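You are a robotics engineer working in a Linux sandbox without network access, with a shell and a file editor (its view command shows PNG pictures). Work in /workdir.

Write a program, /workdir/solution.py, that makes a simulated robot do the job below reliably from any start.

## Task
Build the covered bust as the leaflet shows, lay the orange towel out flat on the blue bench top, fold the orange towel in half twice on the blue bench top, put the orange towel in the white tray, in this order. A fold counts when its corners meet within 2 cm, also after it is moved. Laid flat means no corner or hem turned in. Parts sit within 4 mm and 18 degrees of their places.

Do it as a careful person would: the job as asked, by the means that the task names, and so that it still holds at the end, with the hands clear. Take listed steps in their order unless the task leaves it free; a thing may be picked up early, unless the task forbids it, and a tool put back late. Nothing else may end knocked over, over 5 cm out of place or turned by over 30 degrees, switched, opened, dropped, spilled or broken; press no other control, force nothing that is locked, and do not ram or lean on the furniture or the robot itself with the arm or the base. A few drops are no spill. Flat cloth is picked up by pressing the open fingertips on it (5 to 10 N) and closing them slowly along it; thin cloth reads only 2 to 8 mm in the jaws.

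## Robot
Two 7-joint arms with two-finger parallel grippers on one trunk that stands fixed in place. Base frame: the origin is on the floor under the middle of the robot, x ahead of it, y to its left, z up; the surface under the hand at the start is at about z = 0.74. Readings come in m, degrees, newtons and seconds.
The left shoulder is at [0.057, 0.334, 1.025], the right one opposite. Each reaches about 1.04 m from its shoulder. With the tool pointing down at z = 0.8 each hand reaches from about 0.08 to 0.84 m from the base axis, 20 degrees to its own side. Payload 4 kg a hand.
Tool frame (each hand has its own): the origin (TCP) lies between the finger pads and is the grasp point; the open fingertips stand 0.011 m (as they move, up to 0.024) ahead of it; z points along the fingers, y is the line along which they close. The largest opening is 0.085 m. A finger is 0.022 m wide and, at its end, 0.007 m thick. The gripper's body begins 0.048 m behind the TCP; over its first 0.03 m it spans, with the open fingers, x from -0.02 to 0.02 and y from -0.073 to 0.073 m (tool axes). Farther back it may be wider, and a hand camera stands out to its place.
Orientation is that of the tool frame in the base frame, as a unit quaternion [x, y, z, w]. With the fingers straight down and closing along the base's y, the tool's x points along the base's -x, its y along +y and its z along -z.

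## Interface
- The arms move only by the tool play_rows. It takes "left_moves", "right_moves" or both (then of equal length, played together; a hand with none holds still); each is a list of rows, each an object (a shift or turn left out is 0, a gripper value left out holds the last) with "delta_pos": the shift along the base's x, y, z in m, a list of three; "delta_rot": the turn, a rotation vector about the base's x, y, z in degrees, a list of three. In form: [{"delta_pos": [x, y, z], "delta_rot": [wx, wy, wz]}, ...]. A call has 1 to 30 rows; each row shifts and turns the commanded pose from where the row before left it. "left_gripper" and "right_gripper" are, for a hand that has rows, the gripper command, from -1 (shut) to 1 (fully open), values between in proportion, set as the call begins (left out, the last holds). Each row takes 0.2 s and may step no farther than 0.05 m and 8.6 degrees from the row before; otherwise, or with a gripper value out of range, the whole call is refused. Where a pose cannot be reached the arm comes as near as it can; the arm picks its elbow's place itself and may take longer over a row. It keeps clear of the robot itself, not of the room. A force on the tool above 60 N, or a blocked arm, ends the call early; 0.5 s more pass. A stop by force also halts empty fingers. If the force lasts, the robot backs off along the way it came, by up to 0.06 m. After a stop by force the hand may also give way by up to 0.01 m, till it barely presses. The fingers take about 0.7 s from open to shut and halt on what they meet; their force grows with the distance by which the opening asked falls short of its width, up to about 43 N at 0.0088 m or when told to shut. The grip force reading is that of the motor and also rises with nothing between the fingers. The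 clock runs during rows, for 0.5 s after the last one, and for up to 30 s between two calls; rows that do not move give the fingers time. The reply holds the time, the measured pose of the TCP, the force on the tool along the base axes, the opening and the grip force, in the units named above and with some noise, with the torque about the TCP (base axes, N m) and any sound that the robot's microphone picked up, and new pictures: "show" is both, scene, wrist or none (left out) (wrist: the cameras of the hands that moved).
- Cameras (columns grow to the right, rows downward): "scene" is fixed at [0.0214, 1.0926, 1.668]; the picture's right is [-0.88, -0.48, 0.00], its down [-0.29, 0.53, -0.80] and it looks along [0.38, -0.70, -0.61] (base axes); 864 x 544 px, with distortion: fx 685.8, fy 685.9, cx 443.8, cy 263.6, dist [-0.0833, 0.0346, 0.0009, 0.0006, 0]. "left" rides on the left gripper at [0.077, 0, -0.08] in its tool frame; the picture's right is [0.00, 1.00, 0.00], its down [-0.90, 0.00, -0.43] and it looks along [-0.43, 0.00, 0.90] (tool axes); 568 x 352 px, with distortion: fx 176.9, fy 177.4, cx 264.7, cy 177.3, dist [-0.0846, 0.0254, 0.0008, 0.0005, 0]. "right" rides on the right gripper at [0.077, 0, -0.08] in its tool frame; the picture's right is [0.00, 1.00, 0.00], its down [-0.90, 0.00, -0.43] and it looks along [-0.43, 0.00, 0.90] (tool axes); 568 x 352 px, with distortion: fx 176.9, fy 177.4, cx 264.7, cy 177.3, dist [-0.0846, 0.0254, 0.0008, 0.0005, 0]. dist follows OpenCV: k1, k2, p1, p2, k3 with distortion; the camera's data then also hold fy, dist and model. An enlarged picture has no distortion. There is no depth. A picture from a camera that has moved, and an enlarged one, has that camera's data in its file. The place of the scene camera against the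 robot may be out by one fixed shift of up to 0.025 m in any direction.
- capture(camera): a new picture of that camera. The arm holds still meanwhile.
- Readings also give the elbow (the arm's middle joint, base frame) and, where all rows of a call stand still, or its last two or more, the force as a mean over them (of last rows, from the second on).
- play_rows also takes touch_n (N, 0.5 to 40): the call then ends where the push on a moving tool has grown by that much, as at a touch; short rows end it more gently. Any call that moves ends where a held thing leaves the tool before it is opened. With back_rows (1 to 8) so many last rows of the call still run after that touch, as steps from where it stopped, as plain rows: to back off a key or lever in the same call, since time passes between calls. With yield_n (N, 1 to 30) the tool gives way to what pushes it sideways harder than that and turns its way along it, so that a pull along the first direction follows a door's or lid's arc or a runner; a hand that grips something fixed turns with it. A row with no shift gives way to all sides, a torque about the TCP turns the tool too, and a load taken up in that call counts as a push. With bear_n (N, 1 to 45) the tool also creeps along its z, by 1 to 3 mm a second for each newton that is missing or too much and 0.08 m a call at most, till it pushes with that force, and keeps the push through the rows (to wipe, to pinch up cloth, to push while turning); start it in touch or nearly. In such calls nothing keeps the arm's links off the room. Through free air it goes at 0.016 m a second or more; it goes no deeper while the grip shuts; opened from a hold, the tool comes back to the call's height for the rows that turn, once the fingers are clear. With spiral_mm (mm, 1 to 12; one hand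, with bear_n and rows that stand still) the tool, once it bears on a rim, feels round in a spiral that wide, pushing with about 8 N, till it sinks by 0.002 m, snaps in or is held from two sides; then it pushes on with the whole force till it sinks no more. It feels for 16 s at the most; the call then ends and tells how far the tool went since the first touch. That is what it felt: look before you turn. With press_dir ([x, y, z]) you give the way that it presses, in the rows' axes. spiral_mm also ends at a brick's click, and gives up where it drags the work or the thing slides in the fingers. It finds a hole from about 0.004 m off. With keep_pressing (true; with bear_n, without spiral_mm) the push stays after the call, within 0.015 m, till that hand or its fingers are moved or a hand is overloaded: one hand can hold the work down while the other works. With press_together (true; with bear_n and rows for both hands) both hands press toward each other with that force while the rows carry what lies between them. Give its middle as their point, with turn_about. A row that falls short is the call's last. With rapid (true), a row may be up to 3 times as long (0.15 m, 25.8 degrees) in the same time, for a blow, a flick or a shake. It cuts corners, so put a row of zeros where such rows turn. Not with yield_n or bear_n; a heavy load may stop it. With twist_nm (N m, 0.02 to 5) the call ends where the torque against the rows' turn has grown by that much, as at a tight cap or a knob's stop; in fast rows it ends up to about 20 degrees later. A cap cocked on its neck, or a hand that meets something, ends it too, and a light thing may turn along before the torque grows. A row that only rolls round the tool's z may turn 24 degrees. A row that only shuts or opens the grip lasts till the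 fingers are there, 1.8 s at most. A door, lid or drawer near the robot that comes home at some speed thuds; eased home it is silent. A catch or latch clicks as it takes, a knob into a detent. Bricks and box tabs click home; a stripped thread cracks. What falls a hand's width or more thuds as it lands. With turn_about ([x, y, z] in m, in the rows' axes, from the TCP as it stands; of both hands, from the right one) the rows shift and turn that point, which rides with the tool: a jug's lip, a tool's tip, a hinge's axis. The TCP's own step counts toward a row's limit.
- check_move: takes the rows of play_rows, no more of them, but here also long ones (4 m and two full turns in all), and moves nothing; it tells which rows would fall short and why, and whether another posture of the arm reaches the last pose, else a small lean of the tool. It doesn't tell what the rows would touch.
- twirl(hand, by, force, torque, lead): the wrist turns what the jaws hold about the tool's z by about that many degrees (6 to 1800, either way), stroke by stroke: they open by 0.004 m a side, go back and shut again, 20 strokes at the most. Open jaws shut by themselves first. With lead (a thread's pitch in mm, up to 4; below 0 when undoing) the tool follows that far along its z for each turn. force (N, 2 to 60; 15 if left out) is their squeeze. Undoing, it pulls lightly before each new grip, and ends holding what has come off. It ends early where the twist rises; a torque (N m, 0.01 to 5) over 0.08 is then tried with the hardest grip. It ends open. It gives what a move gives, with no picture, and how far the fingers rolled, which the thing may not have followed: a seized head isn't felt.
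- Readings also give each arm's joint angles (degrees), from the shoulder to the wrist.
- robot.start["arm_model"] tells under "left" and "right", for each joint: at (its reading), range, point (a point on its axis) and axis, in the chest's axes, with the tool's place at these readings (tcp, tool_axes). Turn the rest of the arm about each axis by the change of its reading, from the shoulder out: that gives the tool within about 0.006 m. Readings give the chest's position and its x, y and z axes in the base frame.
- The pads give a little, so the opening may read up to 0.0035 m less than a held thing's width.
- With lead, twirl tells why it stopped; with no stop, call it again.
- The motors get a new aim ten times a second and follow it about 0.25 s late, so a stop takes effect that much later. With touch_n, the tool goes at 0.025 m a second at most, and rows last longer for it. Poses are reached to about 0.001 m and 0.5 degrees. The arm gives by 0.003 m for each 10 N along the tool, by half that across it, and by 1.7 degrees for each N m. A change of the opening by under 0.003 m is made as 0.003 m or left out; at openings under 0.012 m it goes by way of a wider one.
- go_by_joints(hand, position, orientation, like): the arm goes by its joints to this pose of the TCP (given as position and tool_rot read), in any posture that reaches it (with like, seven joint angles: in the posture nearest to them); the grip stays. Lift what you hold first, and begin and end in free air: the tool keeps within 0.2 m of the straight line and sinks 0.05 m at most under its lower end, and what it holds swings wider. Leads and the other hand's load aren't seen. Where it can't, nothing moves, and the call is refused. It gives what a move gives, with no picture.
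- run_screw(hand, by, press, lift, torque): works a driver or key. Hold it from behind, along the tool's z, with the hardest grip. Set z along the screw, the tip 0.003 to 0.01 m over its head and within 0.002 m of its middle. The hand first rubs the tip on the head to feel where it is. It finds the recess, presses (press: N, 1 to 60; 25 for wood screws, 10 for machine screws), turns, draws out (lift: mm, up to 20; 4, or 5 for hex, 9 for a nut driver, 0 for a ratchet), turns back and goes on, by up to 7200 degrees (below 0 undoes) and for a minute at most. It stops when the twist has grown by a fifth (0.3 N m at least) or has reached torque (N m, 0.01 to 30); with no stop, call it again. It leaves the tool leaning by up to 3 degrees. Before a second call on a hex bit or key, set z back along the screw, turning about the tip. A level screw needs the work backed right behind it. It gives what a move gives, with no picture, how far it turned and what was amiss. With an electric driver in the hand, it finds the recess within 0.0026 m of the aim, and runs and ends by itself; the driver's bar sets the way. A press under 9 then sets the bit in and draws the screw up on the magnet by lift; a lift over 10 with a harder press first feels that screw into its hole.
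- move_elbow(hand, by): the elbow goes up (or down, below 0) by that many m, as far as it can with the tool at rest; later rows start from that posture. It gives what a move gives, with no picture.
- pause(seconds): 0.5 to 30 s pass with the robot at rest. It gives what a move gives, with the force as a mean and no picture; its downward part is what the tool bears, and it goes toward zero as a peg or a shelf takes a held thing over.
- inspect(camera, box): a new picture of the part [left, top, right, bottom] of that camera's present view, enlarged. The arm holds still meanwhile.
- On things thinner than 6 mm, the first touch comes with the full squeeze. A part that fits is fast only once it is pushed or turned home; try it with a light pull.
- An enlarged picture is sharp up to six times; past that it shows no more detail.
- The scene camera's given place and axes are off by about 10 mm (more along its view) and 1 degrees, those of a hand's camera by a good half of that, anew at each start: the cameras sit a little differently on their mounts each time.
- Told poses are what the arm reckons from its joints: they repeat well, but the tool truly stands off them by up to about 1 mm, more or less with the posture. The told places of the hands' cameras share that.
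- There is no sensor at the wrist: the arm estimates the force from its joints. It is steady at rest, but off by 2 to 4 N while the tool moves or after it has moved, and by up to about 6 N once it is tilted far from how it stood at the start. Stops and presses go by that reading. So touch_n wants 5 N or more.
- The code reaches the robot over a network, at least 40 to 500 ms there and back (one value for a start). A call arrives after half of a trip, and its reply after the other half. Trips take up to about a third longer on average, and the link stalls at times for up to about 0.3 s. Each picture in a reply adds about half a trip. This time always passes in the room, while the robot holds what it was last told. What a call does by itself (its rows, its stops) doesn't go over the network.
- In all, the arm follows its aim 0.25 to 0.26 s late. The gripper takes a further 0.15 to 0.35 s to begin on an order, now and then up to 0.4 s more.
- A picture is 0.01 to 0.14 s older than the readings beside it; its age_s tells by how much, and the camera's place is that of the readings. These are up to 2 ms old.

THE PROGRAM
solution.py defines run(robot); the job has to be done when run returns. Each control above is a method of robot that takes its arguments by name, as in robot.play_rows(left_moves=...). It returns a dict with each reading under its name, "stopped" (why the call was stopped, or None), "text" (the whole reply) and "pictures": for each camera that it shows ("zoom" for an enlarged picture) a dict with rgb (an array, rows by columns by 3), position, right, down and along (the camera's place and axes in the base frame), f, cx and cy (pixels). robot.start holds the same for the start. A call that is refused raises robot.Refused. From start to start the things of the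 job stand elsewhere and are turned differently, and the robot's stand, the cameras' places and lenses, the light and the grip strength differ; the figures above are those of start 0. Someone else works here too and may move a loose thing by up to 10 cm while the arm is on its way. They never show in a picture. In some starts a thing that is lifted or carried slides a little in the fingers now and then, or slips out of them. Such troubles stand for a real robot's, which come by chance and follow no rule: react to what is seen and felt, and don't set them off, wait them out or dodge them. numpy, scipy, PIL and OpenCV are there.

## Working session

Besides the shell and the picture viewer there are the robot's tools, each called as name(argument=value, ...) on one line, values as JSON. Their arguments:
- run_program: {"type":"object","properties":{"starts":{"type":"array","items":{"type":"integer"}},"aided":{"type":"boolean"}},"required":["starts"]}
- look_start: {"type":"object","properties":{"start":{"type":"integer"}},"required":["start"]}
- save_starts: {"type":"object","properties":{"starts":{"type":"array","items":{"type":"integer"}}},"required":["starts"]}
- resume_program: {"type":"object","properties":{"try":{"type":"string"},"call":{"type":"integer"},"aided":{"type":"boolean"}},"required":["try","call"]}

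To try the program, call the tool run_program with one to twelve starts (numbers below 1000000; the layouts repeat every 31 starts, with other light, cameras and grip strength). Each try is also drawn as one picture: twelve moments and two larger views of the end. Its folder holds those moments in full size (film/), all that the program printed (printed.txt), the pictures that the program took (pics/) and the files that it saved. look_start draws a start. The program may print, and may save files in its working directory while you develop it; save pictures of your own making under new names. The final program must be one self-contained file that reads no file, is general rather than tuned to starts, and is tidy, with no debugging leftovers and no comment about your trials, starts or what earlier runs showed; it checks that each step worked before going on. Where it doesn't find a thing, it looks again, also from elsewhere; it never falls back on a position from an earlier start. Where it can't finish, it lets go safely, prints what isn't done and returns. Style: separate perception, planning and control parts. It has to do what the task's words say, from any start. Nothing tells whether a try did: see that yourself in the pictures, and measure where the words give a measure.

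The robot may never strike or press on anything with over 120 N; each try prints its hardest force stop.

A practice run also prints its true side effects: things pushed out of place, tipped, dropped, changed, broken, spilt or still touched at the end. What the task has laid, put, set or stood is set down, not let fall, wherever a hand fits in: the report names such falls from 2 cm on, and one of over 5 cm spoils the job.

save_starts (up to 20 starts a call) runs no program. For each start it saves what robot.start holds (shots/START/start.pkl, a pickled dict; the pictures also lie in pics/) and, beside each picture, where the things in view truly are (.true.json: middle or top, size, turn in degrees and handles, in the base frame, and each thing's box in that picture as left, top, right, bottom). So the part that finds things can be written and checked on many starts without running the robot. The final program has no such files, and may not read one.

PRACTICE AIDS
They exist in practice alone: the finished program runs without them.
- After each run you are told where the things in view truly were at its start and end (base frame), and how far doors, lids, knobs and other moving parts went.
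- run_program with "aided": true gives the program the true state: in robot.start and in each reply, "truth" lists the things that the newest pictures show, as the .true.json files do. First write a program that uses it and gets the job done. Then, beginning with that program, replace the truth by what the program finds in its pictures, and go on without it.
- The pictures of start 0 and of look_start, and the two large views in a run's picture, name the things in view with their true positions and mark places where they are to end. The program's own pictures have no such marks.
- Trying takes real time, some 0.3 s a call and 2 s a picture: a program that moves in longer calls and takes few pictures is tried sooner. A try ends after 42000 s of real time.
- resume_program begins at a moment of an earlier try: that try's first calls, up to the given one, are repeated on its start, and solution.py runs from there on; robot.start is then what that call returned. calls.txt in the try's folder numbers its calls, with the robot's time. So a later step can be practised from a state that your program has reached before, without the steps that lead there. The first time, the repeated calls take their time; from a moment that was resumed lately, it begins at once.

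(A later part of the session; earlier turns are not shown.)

```bash
cd /workdir && cat src/40_plan.py src/30_cloth.py
```

```text
# ======================================================================================
# Planning: reach, clearance, viewpoints and routes
# ======================================================================================
# A waypoint is (position, attitude). Obstacles are upright columns, rows of [x, y, radius, top].

SHOULDER = {"left": np.array([0.058, 0.334, 1.025]), "right": np.array([0.058, -0.334, 1.025])}
UPPER_ARM, FOREARM, WRIST_TO_TOOL = 0.421, 0.314, 0.3095
FINGERTIP = 0.022


def unwound(hand, position, attitude):
    """The same attitude, with its yaw taken from the one turn that the wrist can roll through."""
    middle = heading(position - SHOULDER[hand]) + SIDE[hand] * 170
    return np.r_[middle + wrap(attitude[0] - middle), attitude[1:]]


def reachable(hand, position, attitude):
    """Whether the waypoint suits the arm's length and the wrist's bend and roll, with the elbow up."""
    along = tool_rotation(attitude).apply(UP)
    wrist = position - along * WRIST_TO_TOOL - SHOULDER[hand]
    span, outward = np.linalg.norm(wrist), unit(wrist)
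    if not 0.27 < span < 0.728:
        return False
    ahead = (span ** 2 + FOREARM ** 2 - UPPER_ARM ** 2) / (2 * span * FOREARM)
    forearm = ahead * outward - np.sqrt(1 - ahead ** 2) * unit(UP - outward[2] * outward)
    roll = SIDE[hand] * (attitude[0] - heading(position - SHOULDER[hand]))
    return forearm @ along > -0.36 and 15 < roll < 310


def leaned_to_reach(hand, position, attitude):
    """The waypoint, with the fingers leaned away from the shoulder as far as the arm's length asks."""
    outward = np.r_[0, unit((position - SHOULDER[hand])[:2])]
    leans = [attitude + lean * outward for lean in range(0, 60, 3)]
    return position, next((lean for lean in leans if reachable(hand, position, lean)), attitude)


def hand_balls(opening):
    """The hand, as balls [x, y, z, radius] in the tool frame."""
    half = opening / 2
    side = np.array([[0, half + 0.002, 0.008, 0.012], [0, half + 0.005, -0.015, 0.012],
                     [0, half + 0.018, -0.035, 0.018], *([x, 0.052 + 0.1 * opening, -0.061, 0.018] for x in (-0.009, 0.009)),
                     [0.082, 0.008, -0.09, 0.026], [0.055, 0.02, -0.165, 0.03]])
    trunk = [[0, 0, -0.085, 0.04], [0, 0, -0.13, 0.045], [0, 0, -0.18, 0.048], [0, 0, -0.24, 0.05], [0, 0, -0.31, 0.055]]
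    return np.vstack([side, side * [1, -1, 1, 1], trunk])


def columns_of(thing, pose, level=0.0):
    """Columns that enclose a thing."""
    balls = thing.solid.balls
    centres = placed(balls[:, :3], pose, level)
    if thing is HEAD:
        return np.c_[centres[:, :2], balls[:, 3], centres[:, 2] + balls[:, 3]]
    if thing is NECK:
        return np.c_[placed([[-0.002, 0, 0], [0.014, 0, 0]], pose)[:, :2], [0.02, 0.019], BENCH_Z + level + np.array([0.048, 0.064])]
    body = [*pose[:2], np.linalg.norm(balls[:, :2], axis=1).max() + 0.002, centres[:, 2].max()]
    return np.array([body, [*pose[:2], 0.014 if thing is COVER else 0.004, body[3] + 0.022]])


def clearance(waypoint, balls, columns):
    """The least gap between the obstacles and these balls of the tool frame."""
    centres = waypoint[0] + tool_rotation(waypoint[1]).apply(balls[:, :3])
    beside = np.linalg.norm(centres[:, None, :2] - columns[:, :2], axis=2) - columns[:, 2]
    above = centres[:, None, 2] - columns[:, 3]
    return (np.hypot(np.maximum(beside, 0), np.maximum(above, 0)) - balls[:, 3:]).min(initial=1.0)


def route(hand, start, goal, balls, columns):
    """Waypoints up, across and down to the goal, at the least height that clears the obstacles."""
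    shares = np.linspace(0, 1, 2 + int(np.linalg.norm((goal[0] - start[0])[:2]) / 0.02 + abs(goal[1] - start[1])[0] / 15))
    needed = min(0.015, *(clearance(end, balls, columns) - 0.002 for end in (start, goal)))
    for height in np.arange(max(start[0][2], goal[0][2]), 1.15, 0.015):
        path = [leaned_to_reach(hand, np.r_[(start[0] + share * (goal[0] - start[0]))[:2], height],
                                start[1] + share * (goal[1] - start[1])) for share in shares]
        if min(clearance(waypoint, balls, columns) for waypoint in path) >= needed:
            break
    return [path[0], path[len(path) // 2], path[-1], goal]


def between(start, end):
    return list(zip(np.linspace(start[0], end[0], 8), np.linspace(start[1], end[1], 8)))


def viewpoint(target, attitude, distance, lean=0.0):
    """The waypoint from which the hand's camera sees the target at that distance, so far off the tool's axis."""
    sight = np.array([-np.sin(np.radians(lean)), 0, np.cos(np.radians(lean))])
    attitude = np.r_[attitude, 0.0, 0.0][:3]
    return target - tool_rotation(attitude).apply(CAMERA_PLACE + sight * distance), attitude


def best_viewpoint(hand, target, offset, near_yaw, columns):
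    """A waypoint that puts the camera about at that offset from the target, with a clear sight of it."""
    options = []
    for yaw in SIDE[hand] * np.arange(30, 300, 15):
        for lean, back in product(range(0, 50, 10), (0, 0.04, 0.08, 0.14, 0.2)):
            outward = unit((target - SHOULDER[hand])[:2])
            attitude = np.r_[yaw, lean * outward]
            camera = target + offset - np.r_[back * outward, 0]
            x, y, z = tool_rotation(attitude).inv().apply(target - camera)
            askew = max(abs(np.degrees(np.arctan2(-x, z)) - 10) - 12, 0) + max(abs(np.degrees(np.arctan2(y, z))) - 15, 0)
            options.append((abs(yaw - near_yaw) / 10 + lean / 5 + 2 * askew + 400 * back,
                            camera - tool_rotation(attitude).apply(CAMERA_PLACE), attitude))
    for _, position, attitude in sorted(options, key=lambda option: option[0]):
        if reachable(hand, position, attitude) and clearance((position, attitude), hand_balls(0.085), columns) > 0.015:
            return position, attitude
    return None


# ======================================================================================
# Planning: grasps of the bust's parts and the cover
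# ======================================================================================

STAND_PEG = -0.0218
# point: of the tool, in the thing's frame; seat: where the thing's origin ends, along the stand's nose and up;
# peg: the height of the peg or step that it goes over
Hold = namedtuple("Hold", "point width opening turns seat peg")
HOLDS = {
    PLINTH: Hold([0, 0, 0.026], 0.046, 0.066, range(0, 360, 90), (STAND_PEG, 0.020), 0.014),
    NECK: Hold([0.0062, 0, 0.034], 0.0372, 0.058, (0, 180), (STAND_PEG, 0.042), 0.020),
    HEAD: Hold([0.005, 0, 0.030], 0.040, 0.060, (0, 180), (STAND_PEG + 0.0137, 0.090), 0.016),
    COVER: Hold([0, 0, 0.174], 0.027, 0.060, range(0, 360, 15), (0, 0.014), 0.006),
}


def seat_pose(thing, stand):
    along, level = HOLDS[thing].seat
    return np.r_[stand[:2] + along * direction(stand[2]), stand[2]], level


def hand_on(hand, thing, grasp, pose, level=0.0):
    """The waypoint of a hand that has that grasp (an attitude in the thing's frame) of a thing at that pose."""
    position = placed(HOLDS[thing].point, pose, level)
    return position, unwound(hand, position, np.r_[grasp[0] + pose[2], turned(grasp[1:], pose[2])])


def choose_grasp(hand, thing, pose, goal, level, rise, columns):
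    """The grasp with which the hand is best clear and within reach where it takes the thing and where it sets it.

    Returns the grasp, the goal with the yaw that suits it, and the gap that is left.
    """
    balls, best = hand_balls(HOLDS[thing].opening), (-np.inf, None, None, -1.0)
    goal_yaws = {360: [0], 90: [0, 90, 180, 270], 0: range(0, 360, 30)}[thing.period]
    for turn, pitch, roll in product(HOLDS[thing].turns, (0, 12, -12, 24, -24), (0, 6, -6) if thing.period else (0,)):
        grasp = np.r_[turn, turned([pitch, roll], turn)]
        taking = hand_on(hand, thing, grasp, pose)
        if not reachable(hand, taking[0] + 0.03 * UP, taking[1]):
            continue
        gap_taking = clearance(taking, balls, columns)
        for extra in goal_yaws:
            setting = hand_on(hand, thing, grasp, goal + [0, 0, extra], level)
            if reachable(hand, setting[0] + rise * UP, setting[1]):
                gap = min(gap_taking, clearance(setting, balls, columns))
                score = 1000 * min(gap, 0.02) - abs(pitch) / 6 - abs(roll) - abs(setting[1][0] - taking[1][0]) / 100
                if score > best[0]:
                    best = score, grasp, goal + [0, 0, extra], gap
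    return best[1:]


def probe_offsets():
    """Offsets (along and across the fingers' width) at which to feel for a peg, the likeliest first."""
    offsets = 0.0022 * np.array([(i + j / 2, 0.866 * j) for i in range(-5, 6) for j in range(-3, 4)])
    odds = np.linalg.norm(offsets / [0.007, 0.005], axis=1)
    return offsets[np.argsort(odds)][:np.sum(odds < 1)]


def free_spots(plan, columns):
    """Spots in front of the left arm with room round them, the roomiest first."""
    spots = np.array(list(product(np.arange(0.4, 0.68, 0.03), np.arange(0.0, 0.62, 0.03))))
    gaps = (np.linalg.norm(spots[:, None] - columns[:, :2], axis=2) - columns[:, 2]).min(axis=1, initial=1.0)
    return spots[np.argsort(-np.minimum(gaps, plan.room(spots) + 0.03))]


def grasps_of_fallen(points):
    """Firm grasps (waypoint, width, flaw) with level jaws of a thing with these points on its surface."""
    middle, grasps = points.mean(axis=0), []
    pads = np.array(list(product(np.arange(-0.04, 0.041, 0.005), np.arange(-0.05, 0.03, 0.005))))
    for yaw, pitch in product(range(0, 180, 10), range(-60, 61, 12)):
        attitude = np.r_[yaw, pitch * direction(yaw)]
        tool = tool_rotation(attitude)
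        local = tool.inv().apply(points - middle)
        beside, ahead = (local[:, ::2] - pads[:, None]).transpose(2, 0, 1)
        outside = np.maximum(np.abs(beside) - 0.011, ahead - FINGERTIP)
        for pad, edge, depth in zip(pads, outside, ahead):
            firm, loose = local[edge < -0.002], local[edge < 0.003]
            if len(firm) < 12 or depth.min() < -0.04:
                continue
            touches = [np.average(firm, axis=0, weights=np.exp(side * firm[:, 1] / 0.0007)) for side in (1, -1)]
            width = np.ptp(firm[:, 1])
            slope, skew = np.ptp(loose[:, 1]) - width, np.linalg.norm((touches[0] - touches[1])[::2])
            if 0.006 < width < 0.064 and slope < 0.004 and skew < 0.002 + 0.2 * width:
                centre = np.mean(touches, axis=0)
                position = middle + tool.apply([pad[0], centre[1], pad[1]])
                flaw = 2 * slope + skew + 0.15 * np.linalg.norm(centre)
                grasps += [((position, attitude + [turn, 0, 0]), width, flaw) for turn in (0, 180)]
    return sorted(grasps, key=lambda grasp: grasp[2])


def over_bench(waypoint, opening):
    """Whether fingertips, knuckles and camera stay above the bench."""
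    tips = [[x, side * (opening / 2 + 0.007), FINGERTIP + 0.002, 0.001] for x in (-0.011, 0.011) for side in (1, -1)]
    balls = np.vstack([tips, hand_balls(opening) + [0, 0, 0, 0.002]])
    balls = balls[(balls[:, 2] > FINGERTIP) | (balls[:, 2] < -0.02)]
    return (waypoint[0][2] + tool_rotation(waypoint[1]).apply(balls[:, :3])[:, 2] - balls[:, 3]).min() > BENCH_Z


def righting_moves(hand, thing, rotation, shift, spot, columns):
    """Moves (taking, setting, width) that stand a fallen part up on the spot, or else lay it there the handy way round."""
    def handy(waypoint, opening):
        return (over_bench(waypoint, opening) and reachable(hand, waypoint[0] + 0.06 * UP, waypoint[1])
                and np.linalg.norm(waypoint[1][1:]) < 65 and clearance(waypoint, hand_balls(opening), columns) > 0.004)

    surface = thing.solid.surface()
    grasps = [((position, unwound(hand, position, attitude)), width)
              for (position, attitude), width, _ in grasps_of_fallen(rotation.apply(surface) + shift)]
    grasps = [(taking, width) for taking, width in grasps if handy(taking, width + 0.018)]
    turn = heading(SHOULDER[hand][:2] - spot) - heading(rotation.apply(UP))
    upright = [(Rotation.from_euler("z", yaw, degrees=True), BENCH_Z) for yaw in range(0, 360, 30)]
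    lying = [(Rotation.from_euler("z", turn, degrees=True) * rotation, BENCH_Z - rotation.apply(surface)[:, 2].min())]
    for goals in (upright, lying):
        for taking, width in grasps:
            settings = []
            for goal, height in goals:
                change = goal * rotation.inv()
                position = change.apply(taking[0] - shift) + np.r_[spot, height]
                attitude = unwound(hand, position, tool_attitude(change * tool_rotation(taking[1]), 0))
                if np.linalg.norm(attitude[1:]) > 65:
                    break
                if handy((position, attitude), width + 0.018):
                    settings.append((position, attitude))
            if settings:
                yield taking, min(settings, key=lambda end: np.linalg.norm((end[1] - taking[1]) * [0.3, 1, 1])), width


# ======================================================================================
# Perception: the towel
# ======================================================================================

TOWEL_WIDTH, TOWEL_LENGTH = 0.274, 0.375  # the stripes run beside the short hems
STRIPES = np.repeat(np.float32([0, 1, 0, 1, 0]), [12, 18, 13, 18, 12])  # their lightness, each half millimetre across
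STRIPES_INSET = 0.0415  # from the hem to the middle of the pair
# hems: the directions of the two edges that leave the tip; striped: which of them has the stripes beside it;
# score: how much it looks like one of the towel's own corners rather than the end of a fold
Corner = namedtuple("Corner", "tip hems striped score")
Box = namedtuple("Box", "corners axes sides")  # corners: near left, near right, far right, far left


class Cloth:
    """The towel's outline and stripes, as a view from above shows them."""

    def __init__(self, view, near, height=0.002):
        self.view, self.height = view, height
        self.grid = grid = Grid(near[:2] - 0.35, near[:2] + 0.35, 0.001)
        orange, stripes = (grid.draw(view, view.shows(material, 1), height) for material in ("cloth", "stripe"))
        body = cv2.morphologyEx(orange, cv2.MORPH_OPEN, grid.disc(0.008))
        orange &= cv2.dilate(cv2.morphologyEx(body, cv2.MORPH_CLOSE, grid.disc(0.045)), grid.disc(0.01))
        banded = orange | stripes & cv2.morphologyEx(orange, cv2.MORPH_CLOSE, grid.disc(0.09))
        patches = contours_of(cv2.medianBlur(cv2.morphologyEx(banded, cv2.MORPH_CLOSE, disc(5)), 3))
        patch = max(patches, key=cv2.contourArea, default=np.zeros((1, 1, 2), np.int32))
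        self.mask = cv2.fillPoly(np.zeros_like(orange), [patch], 1)
        self.stripes = self.mask & stripes
        self.outline = grid.outline(patch)
        self.area = self.mask.sum() * grid.cell ** 2
        self.middle = grid.spots(self.mask).mean(axis=0)
        in_sight = cv2.erode(grid.draw(view, np.ones(view.rgb.shape[:2], np.uint8), height), disc(9), borderValue=0)
        self.whole = bool(grid.sample(in_sight, self.outline).all())

    def edge(self, index, way, start, end):
        """The outline's points between those distances from one of its points, going that way round."""
        points = self.outline[(index + way * np.arange(int(2 * end / self.grid.cell))) % len(self.outline)]
        far = np.maximum.accumulate(np.linalg.norm(points - points[0], axis=1))
        return points[(far >= min(start, far[-1])) & (far <= end)]

    @cached_property
    def corners(self):
        """The points of the outline, the likest to one of the towel's own corners first."""
        ahead, behind = (np.roll(self.outline, steps, axis=0) for steps in (-18, 18))
        bulge = np.linalg.norm((ahead + behind) / 2 - self.outline, axis=1) * self.grid.sample(self.mask, (ahead + behind) / 2)
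        peaks = np.nonzero((bulge > 0.007) & (bulge == maximum_filter1d(bulge, 31, mode="wrap")))[0]
        peaks = peaks[np.diff(peaks, prepend=-9) > 8]
        return sorted(map(self.corner_at, peaks), key=lambda corner: -corner.score)

    def corner_at(self, index):
        tip = self.outline[index]
        edges = [self.edge(index, way, 0.004, 0.026) for way in (1, -1)]
        hems = np.array([unit(edge[len(edge) // 2:].mean(axis=0) - edge[:len(edge) // 2 + 1].mean(axis=0)) for edge in edges])
        bend = np.degrees(np.arccos(np.clip(hems[0] @ hems[1], -1, 1)))
        blunt = 0.0
        if 30 < bend < 150:
            reach = np.linalg.solve(np.c_[hems[0], -hems[1]], edges[1].mean(axis=0) - edges[0].mean(axis=0))[0]
            blunt = np.linalg.norm(edges[0].mean(axis=0) + reach * hems[0] - tip)

        def striped(along, inside):
            spots = np.array(list(product(np.linspace(*along, 12), np.linspace(*inside, 12))))
            return [self.grid.sample(self.stripes, tip + spots @ order).mean() for order in (hems, hems[::-1])]

        crossing = striped((0.022, 0.05), (0.004, 0.022))
        score = (np.exp(-((bend - 90) / 35) ** 2 - (blunt / 0.008) ** 2) * min(max(crossing) / 0.35 + 0.05, 1)
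                 * (1 - min(crossing)) ** 2 * (1 - striped((0.002, 0.018), (0.002, 0.018))[0]) ** 4)
        return Corner(tip, hems, int(np.argmin(crossing)), float(score))

    def hem_from(self, corner, hem):
        """The outline from the corner on for as long as it runs smoothly, and so still is that hem."""
        index = np.linalg.norm(self.outline - corner.tip, axis=1).argmin()
        points = self.edge(index, 1 - 2 * hem, 0, TOWEL_WIDTH)[::6]
        ways = np.array([heading(b - a) for a, b in zip(points, points[3:])]) - heading(corner.hems[hem])
        kinks = (np.abs(wrap(ways[3:] - ways[:-3])) > 28) | (np.abs(wrap(ways[3:])) > 45)
        return points[:np.argmax(np.r_[kinks, True]) + 4]

    @cached_property
    def box(self):
        """The least rectangle round the outline, with its axes (about along x and y) and its sides along them."""
        middle, _, angle = cv2.minAreaRect(self.outline.astype(np.float32))
        axes = turned(np.eye(2), wrap(angle, 90))
        sides = np.ptp(self.outline @ axes.T, axis=0)
        return Box(middle + np.array([[-1, 1], [-1, -1], [1, -1], [1, 1]]) * sides / 2 @ axes, axes, sides)

    def shortfall(self, side):
        """How far the outline stays inside that side of its box (near, right, far, left), along the side."""
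        return cKDTree(self.outline).query(np.linspace(*self.box.corners[[side, (side + 1) % 4]], 25))[0]

    @cached_property
    def corner_gaps(self):
        """How far the outline stays from each corner of its quadrilateral."""
        return cKDTree(self.outline).query(self.quadrilateral[0])[0]

    def nearest_inside(self, spot, inset):
        """The point nearest to the spot that lies so far inside the outline."""
        spots = self.grid.spots(cv2.distanceTransform(self.mask, cv2.DIST_L2, 5) * self.grid.cell >= inset)
        return spots[np.linalg.norm(spots - spot, axis=1).argmin()]

    @cached_property
    def quadrilateral(self):
        """The four corners in which the outline's straightened sides meet, and how far the outline is off them."""
        corners = self.box.corners
        for _ in range(3):
            gaps = np.array([distance_to_segment(self.outline, a, b) for a, b in zip(corners, np.roll(corners, -1, axis=0))])
            sides = [self.outline[gaps.argmin(axis=0) == side].astype(np.float32) for side in range(4)]
            if min(map(len, sides)) < 20:
                return corners, np.inf
            lines = [cv2.fitLine(side, cv2.DIST_L1, 0, 1e-4, 1e-4).reshape(2, 2) for side in sides]
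            corners = np.array([a[1] + a[0] * np.linalg.lstsq(np.c_[a[0], -b[0]], b[1] - a[1], rcond=None)[0][0]
                                for a, b in zip(lines[-1:] + lines[:-1], lines)])
        return corners, max(gaps.min(axis=0).max(), cKDTree(self.outline).query(corners)[0].max())

    def lies_flat(self):
        """Whether the outline is the whole towel's rectangle, with its long side across the bench."""
        corners, off = self.quadrilateral
        sides = np.linalg.norm(corners - np.roll(corners, 1, axis=0), axis=1)
        return self.whole and off < 0.008 and np.abs(sides - [TOWEL_WIDTH, TOWEL_LENGTH] * 2).max() < 0.008

    def lies_open(self):
        """Whether the towel lies across the bench with no more than a hem or a corner turned in."""
        return self.area > 0.84 * TOWEL_WIDTH * TOWEL_LENGTH and np.abs(self.box.sides - [TOWEL_WIDTH, TOWEL_LENGTH]).max() < 0.05

    def axis_near(self, way):
        return max(np.r_[self.box.axes, -self.box.axes], key=lambda axis: axis @ way)

    def overhang(self, end, side):
        """How far the lower layers stand out from the top layer's corner, toward that striped end and that open side.

        The top layer's stripes run to its corner; where they step aside, they are those of a lower layer.
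        """
        axes = np.array([self.axis_near(end), self.axis_near(side)])
        outline = (self.outline - self.middle) @ axes.T
        along, across = outline[:, 0].max() + np.arange(-0.1, 0, 0.0005), np.arange(0, 0.1, 0.001)
        green = self.view.sample(self.middle + np.dstack(np.meshgrid(along, across)) @ axes, self.height)[..., 1]
        match = cv2.matchTemplate(green, STRIPES[None], cv2.TM_CCOEFF)
        course, strength = along[match.argmax(axis=1) + len(STRIPES) // 2], match.max(axis=1)
        steps = np.abs(course[4:] - course[:-4]) > 0.0022
        last = np.argmax(np.r_[steps | (strength[2:-2] < 0.5 * strength[0]), True]) + 2
        corner = np.array([course[max(last - 5, 0)] + STRIPES_INSET, across[last]])
        return outline[(outline > corner - 0.07).all(axis=1)].max(axis=0, initial=0) - corner

    def span(self, way, aside):
        """How far the outline reaches along that way, on the line that runs so far to the left of its middle."""
        along, across = ((self.outline - self.middle) @ np.c_[way, turned(way, 90)]).T
        along = along[np.abs(across - aside) < 0.018]
        return np.ptp(along) if len(along) else 0.0

    def lies_halved(self, crease_side):
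        """Whether the towel is doubled along its length, with the upper corners on the lower ones."""
        ahead = self.axis_near(crease_side)
        left = turned(ahead, 90)
        return (self.whole and abs(self.span(left, 0) - TOWEL_LENGTH - 0.003) < 0.011
                and all(abs(self.span(ahead, aside) - TOWEL_WIDTH / 2) < 0.01 for aside in (-0.13, 0, 0.13))
                and all(self.overhang(end, -ahead).max() < 0.008 for end in (left, -left)))

    def lies_quartered(self, crease_side):
        """Whether the doubled towel is folded once more, with its four corners together."""
        ahead = self.axis_near(crease_side)
        left = turned(ahead, 90)
        return (self.whole and all(abs(self.span(ahead, aside) - TOWEL_LENGTH / 2) < 0.0075 for aside in (-0.04, 0.04))
                and all(abs(self.span(left, aside) - TOWEL_WIDTH / 2) < slack for aside, slack in ((0.065, 0.011), (-0.06, 0.018)))
                and self.overhang(-ahead, left).max() < 0.0105)

    def still_at(self, view, spot):
        """Whether a later view shows the towel round that spot as this one did."""
        spots = spot + np.array(list(product(np.linspace(-0.035, 0.035, 15), repeat=2)))
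        orange, bare = (self.grid.sample(self.grid.draw(view, mask, 0.004), spots)
                        for mask in (view.shows("cloth"), view.shows("bench") & (view.tone[..., 2] > -0.6)))
        changed = np.where(self.grid.sample(self.mask, spots), bare, orange)
        return changed.mean() < 0.2


def distance_to_segment(points, start, end):
    shares = np.clip((points - start) @ (end - start) / max((end - start) @ (end - start), 1e-12), 0, 1)
    return np.linalg.norm(points - start - shares[:, None] * (end - start), axis=1)
```

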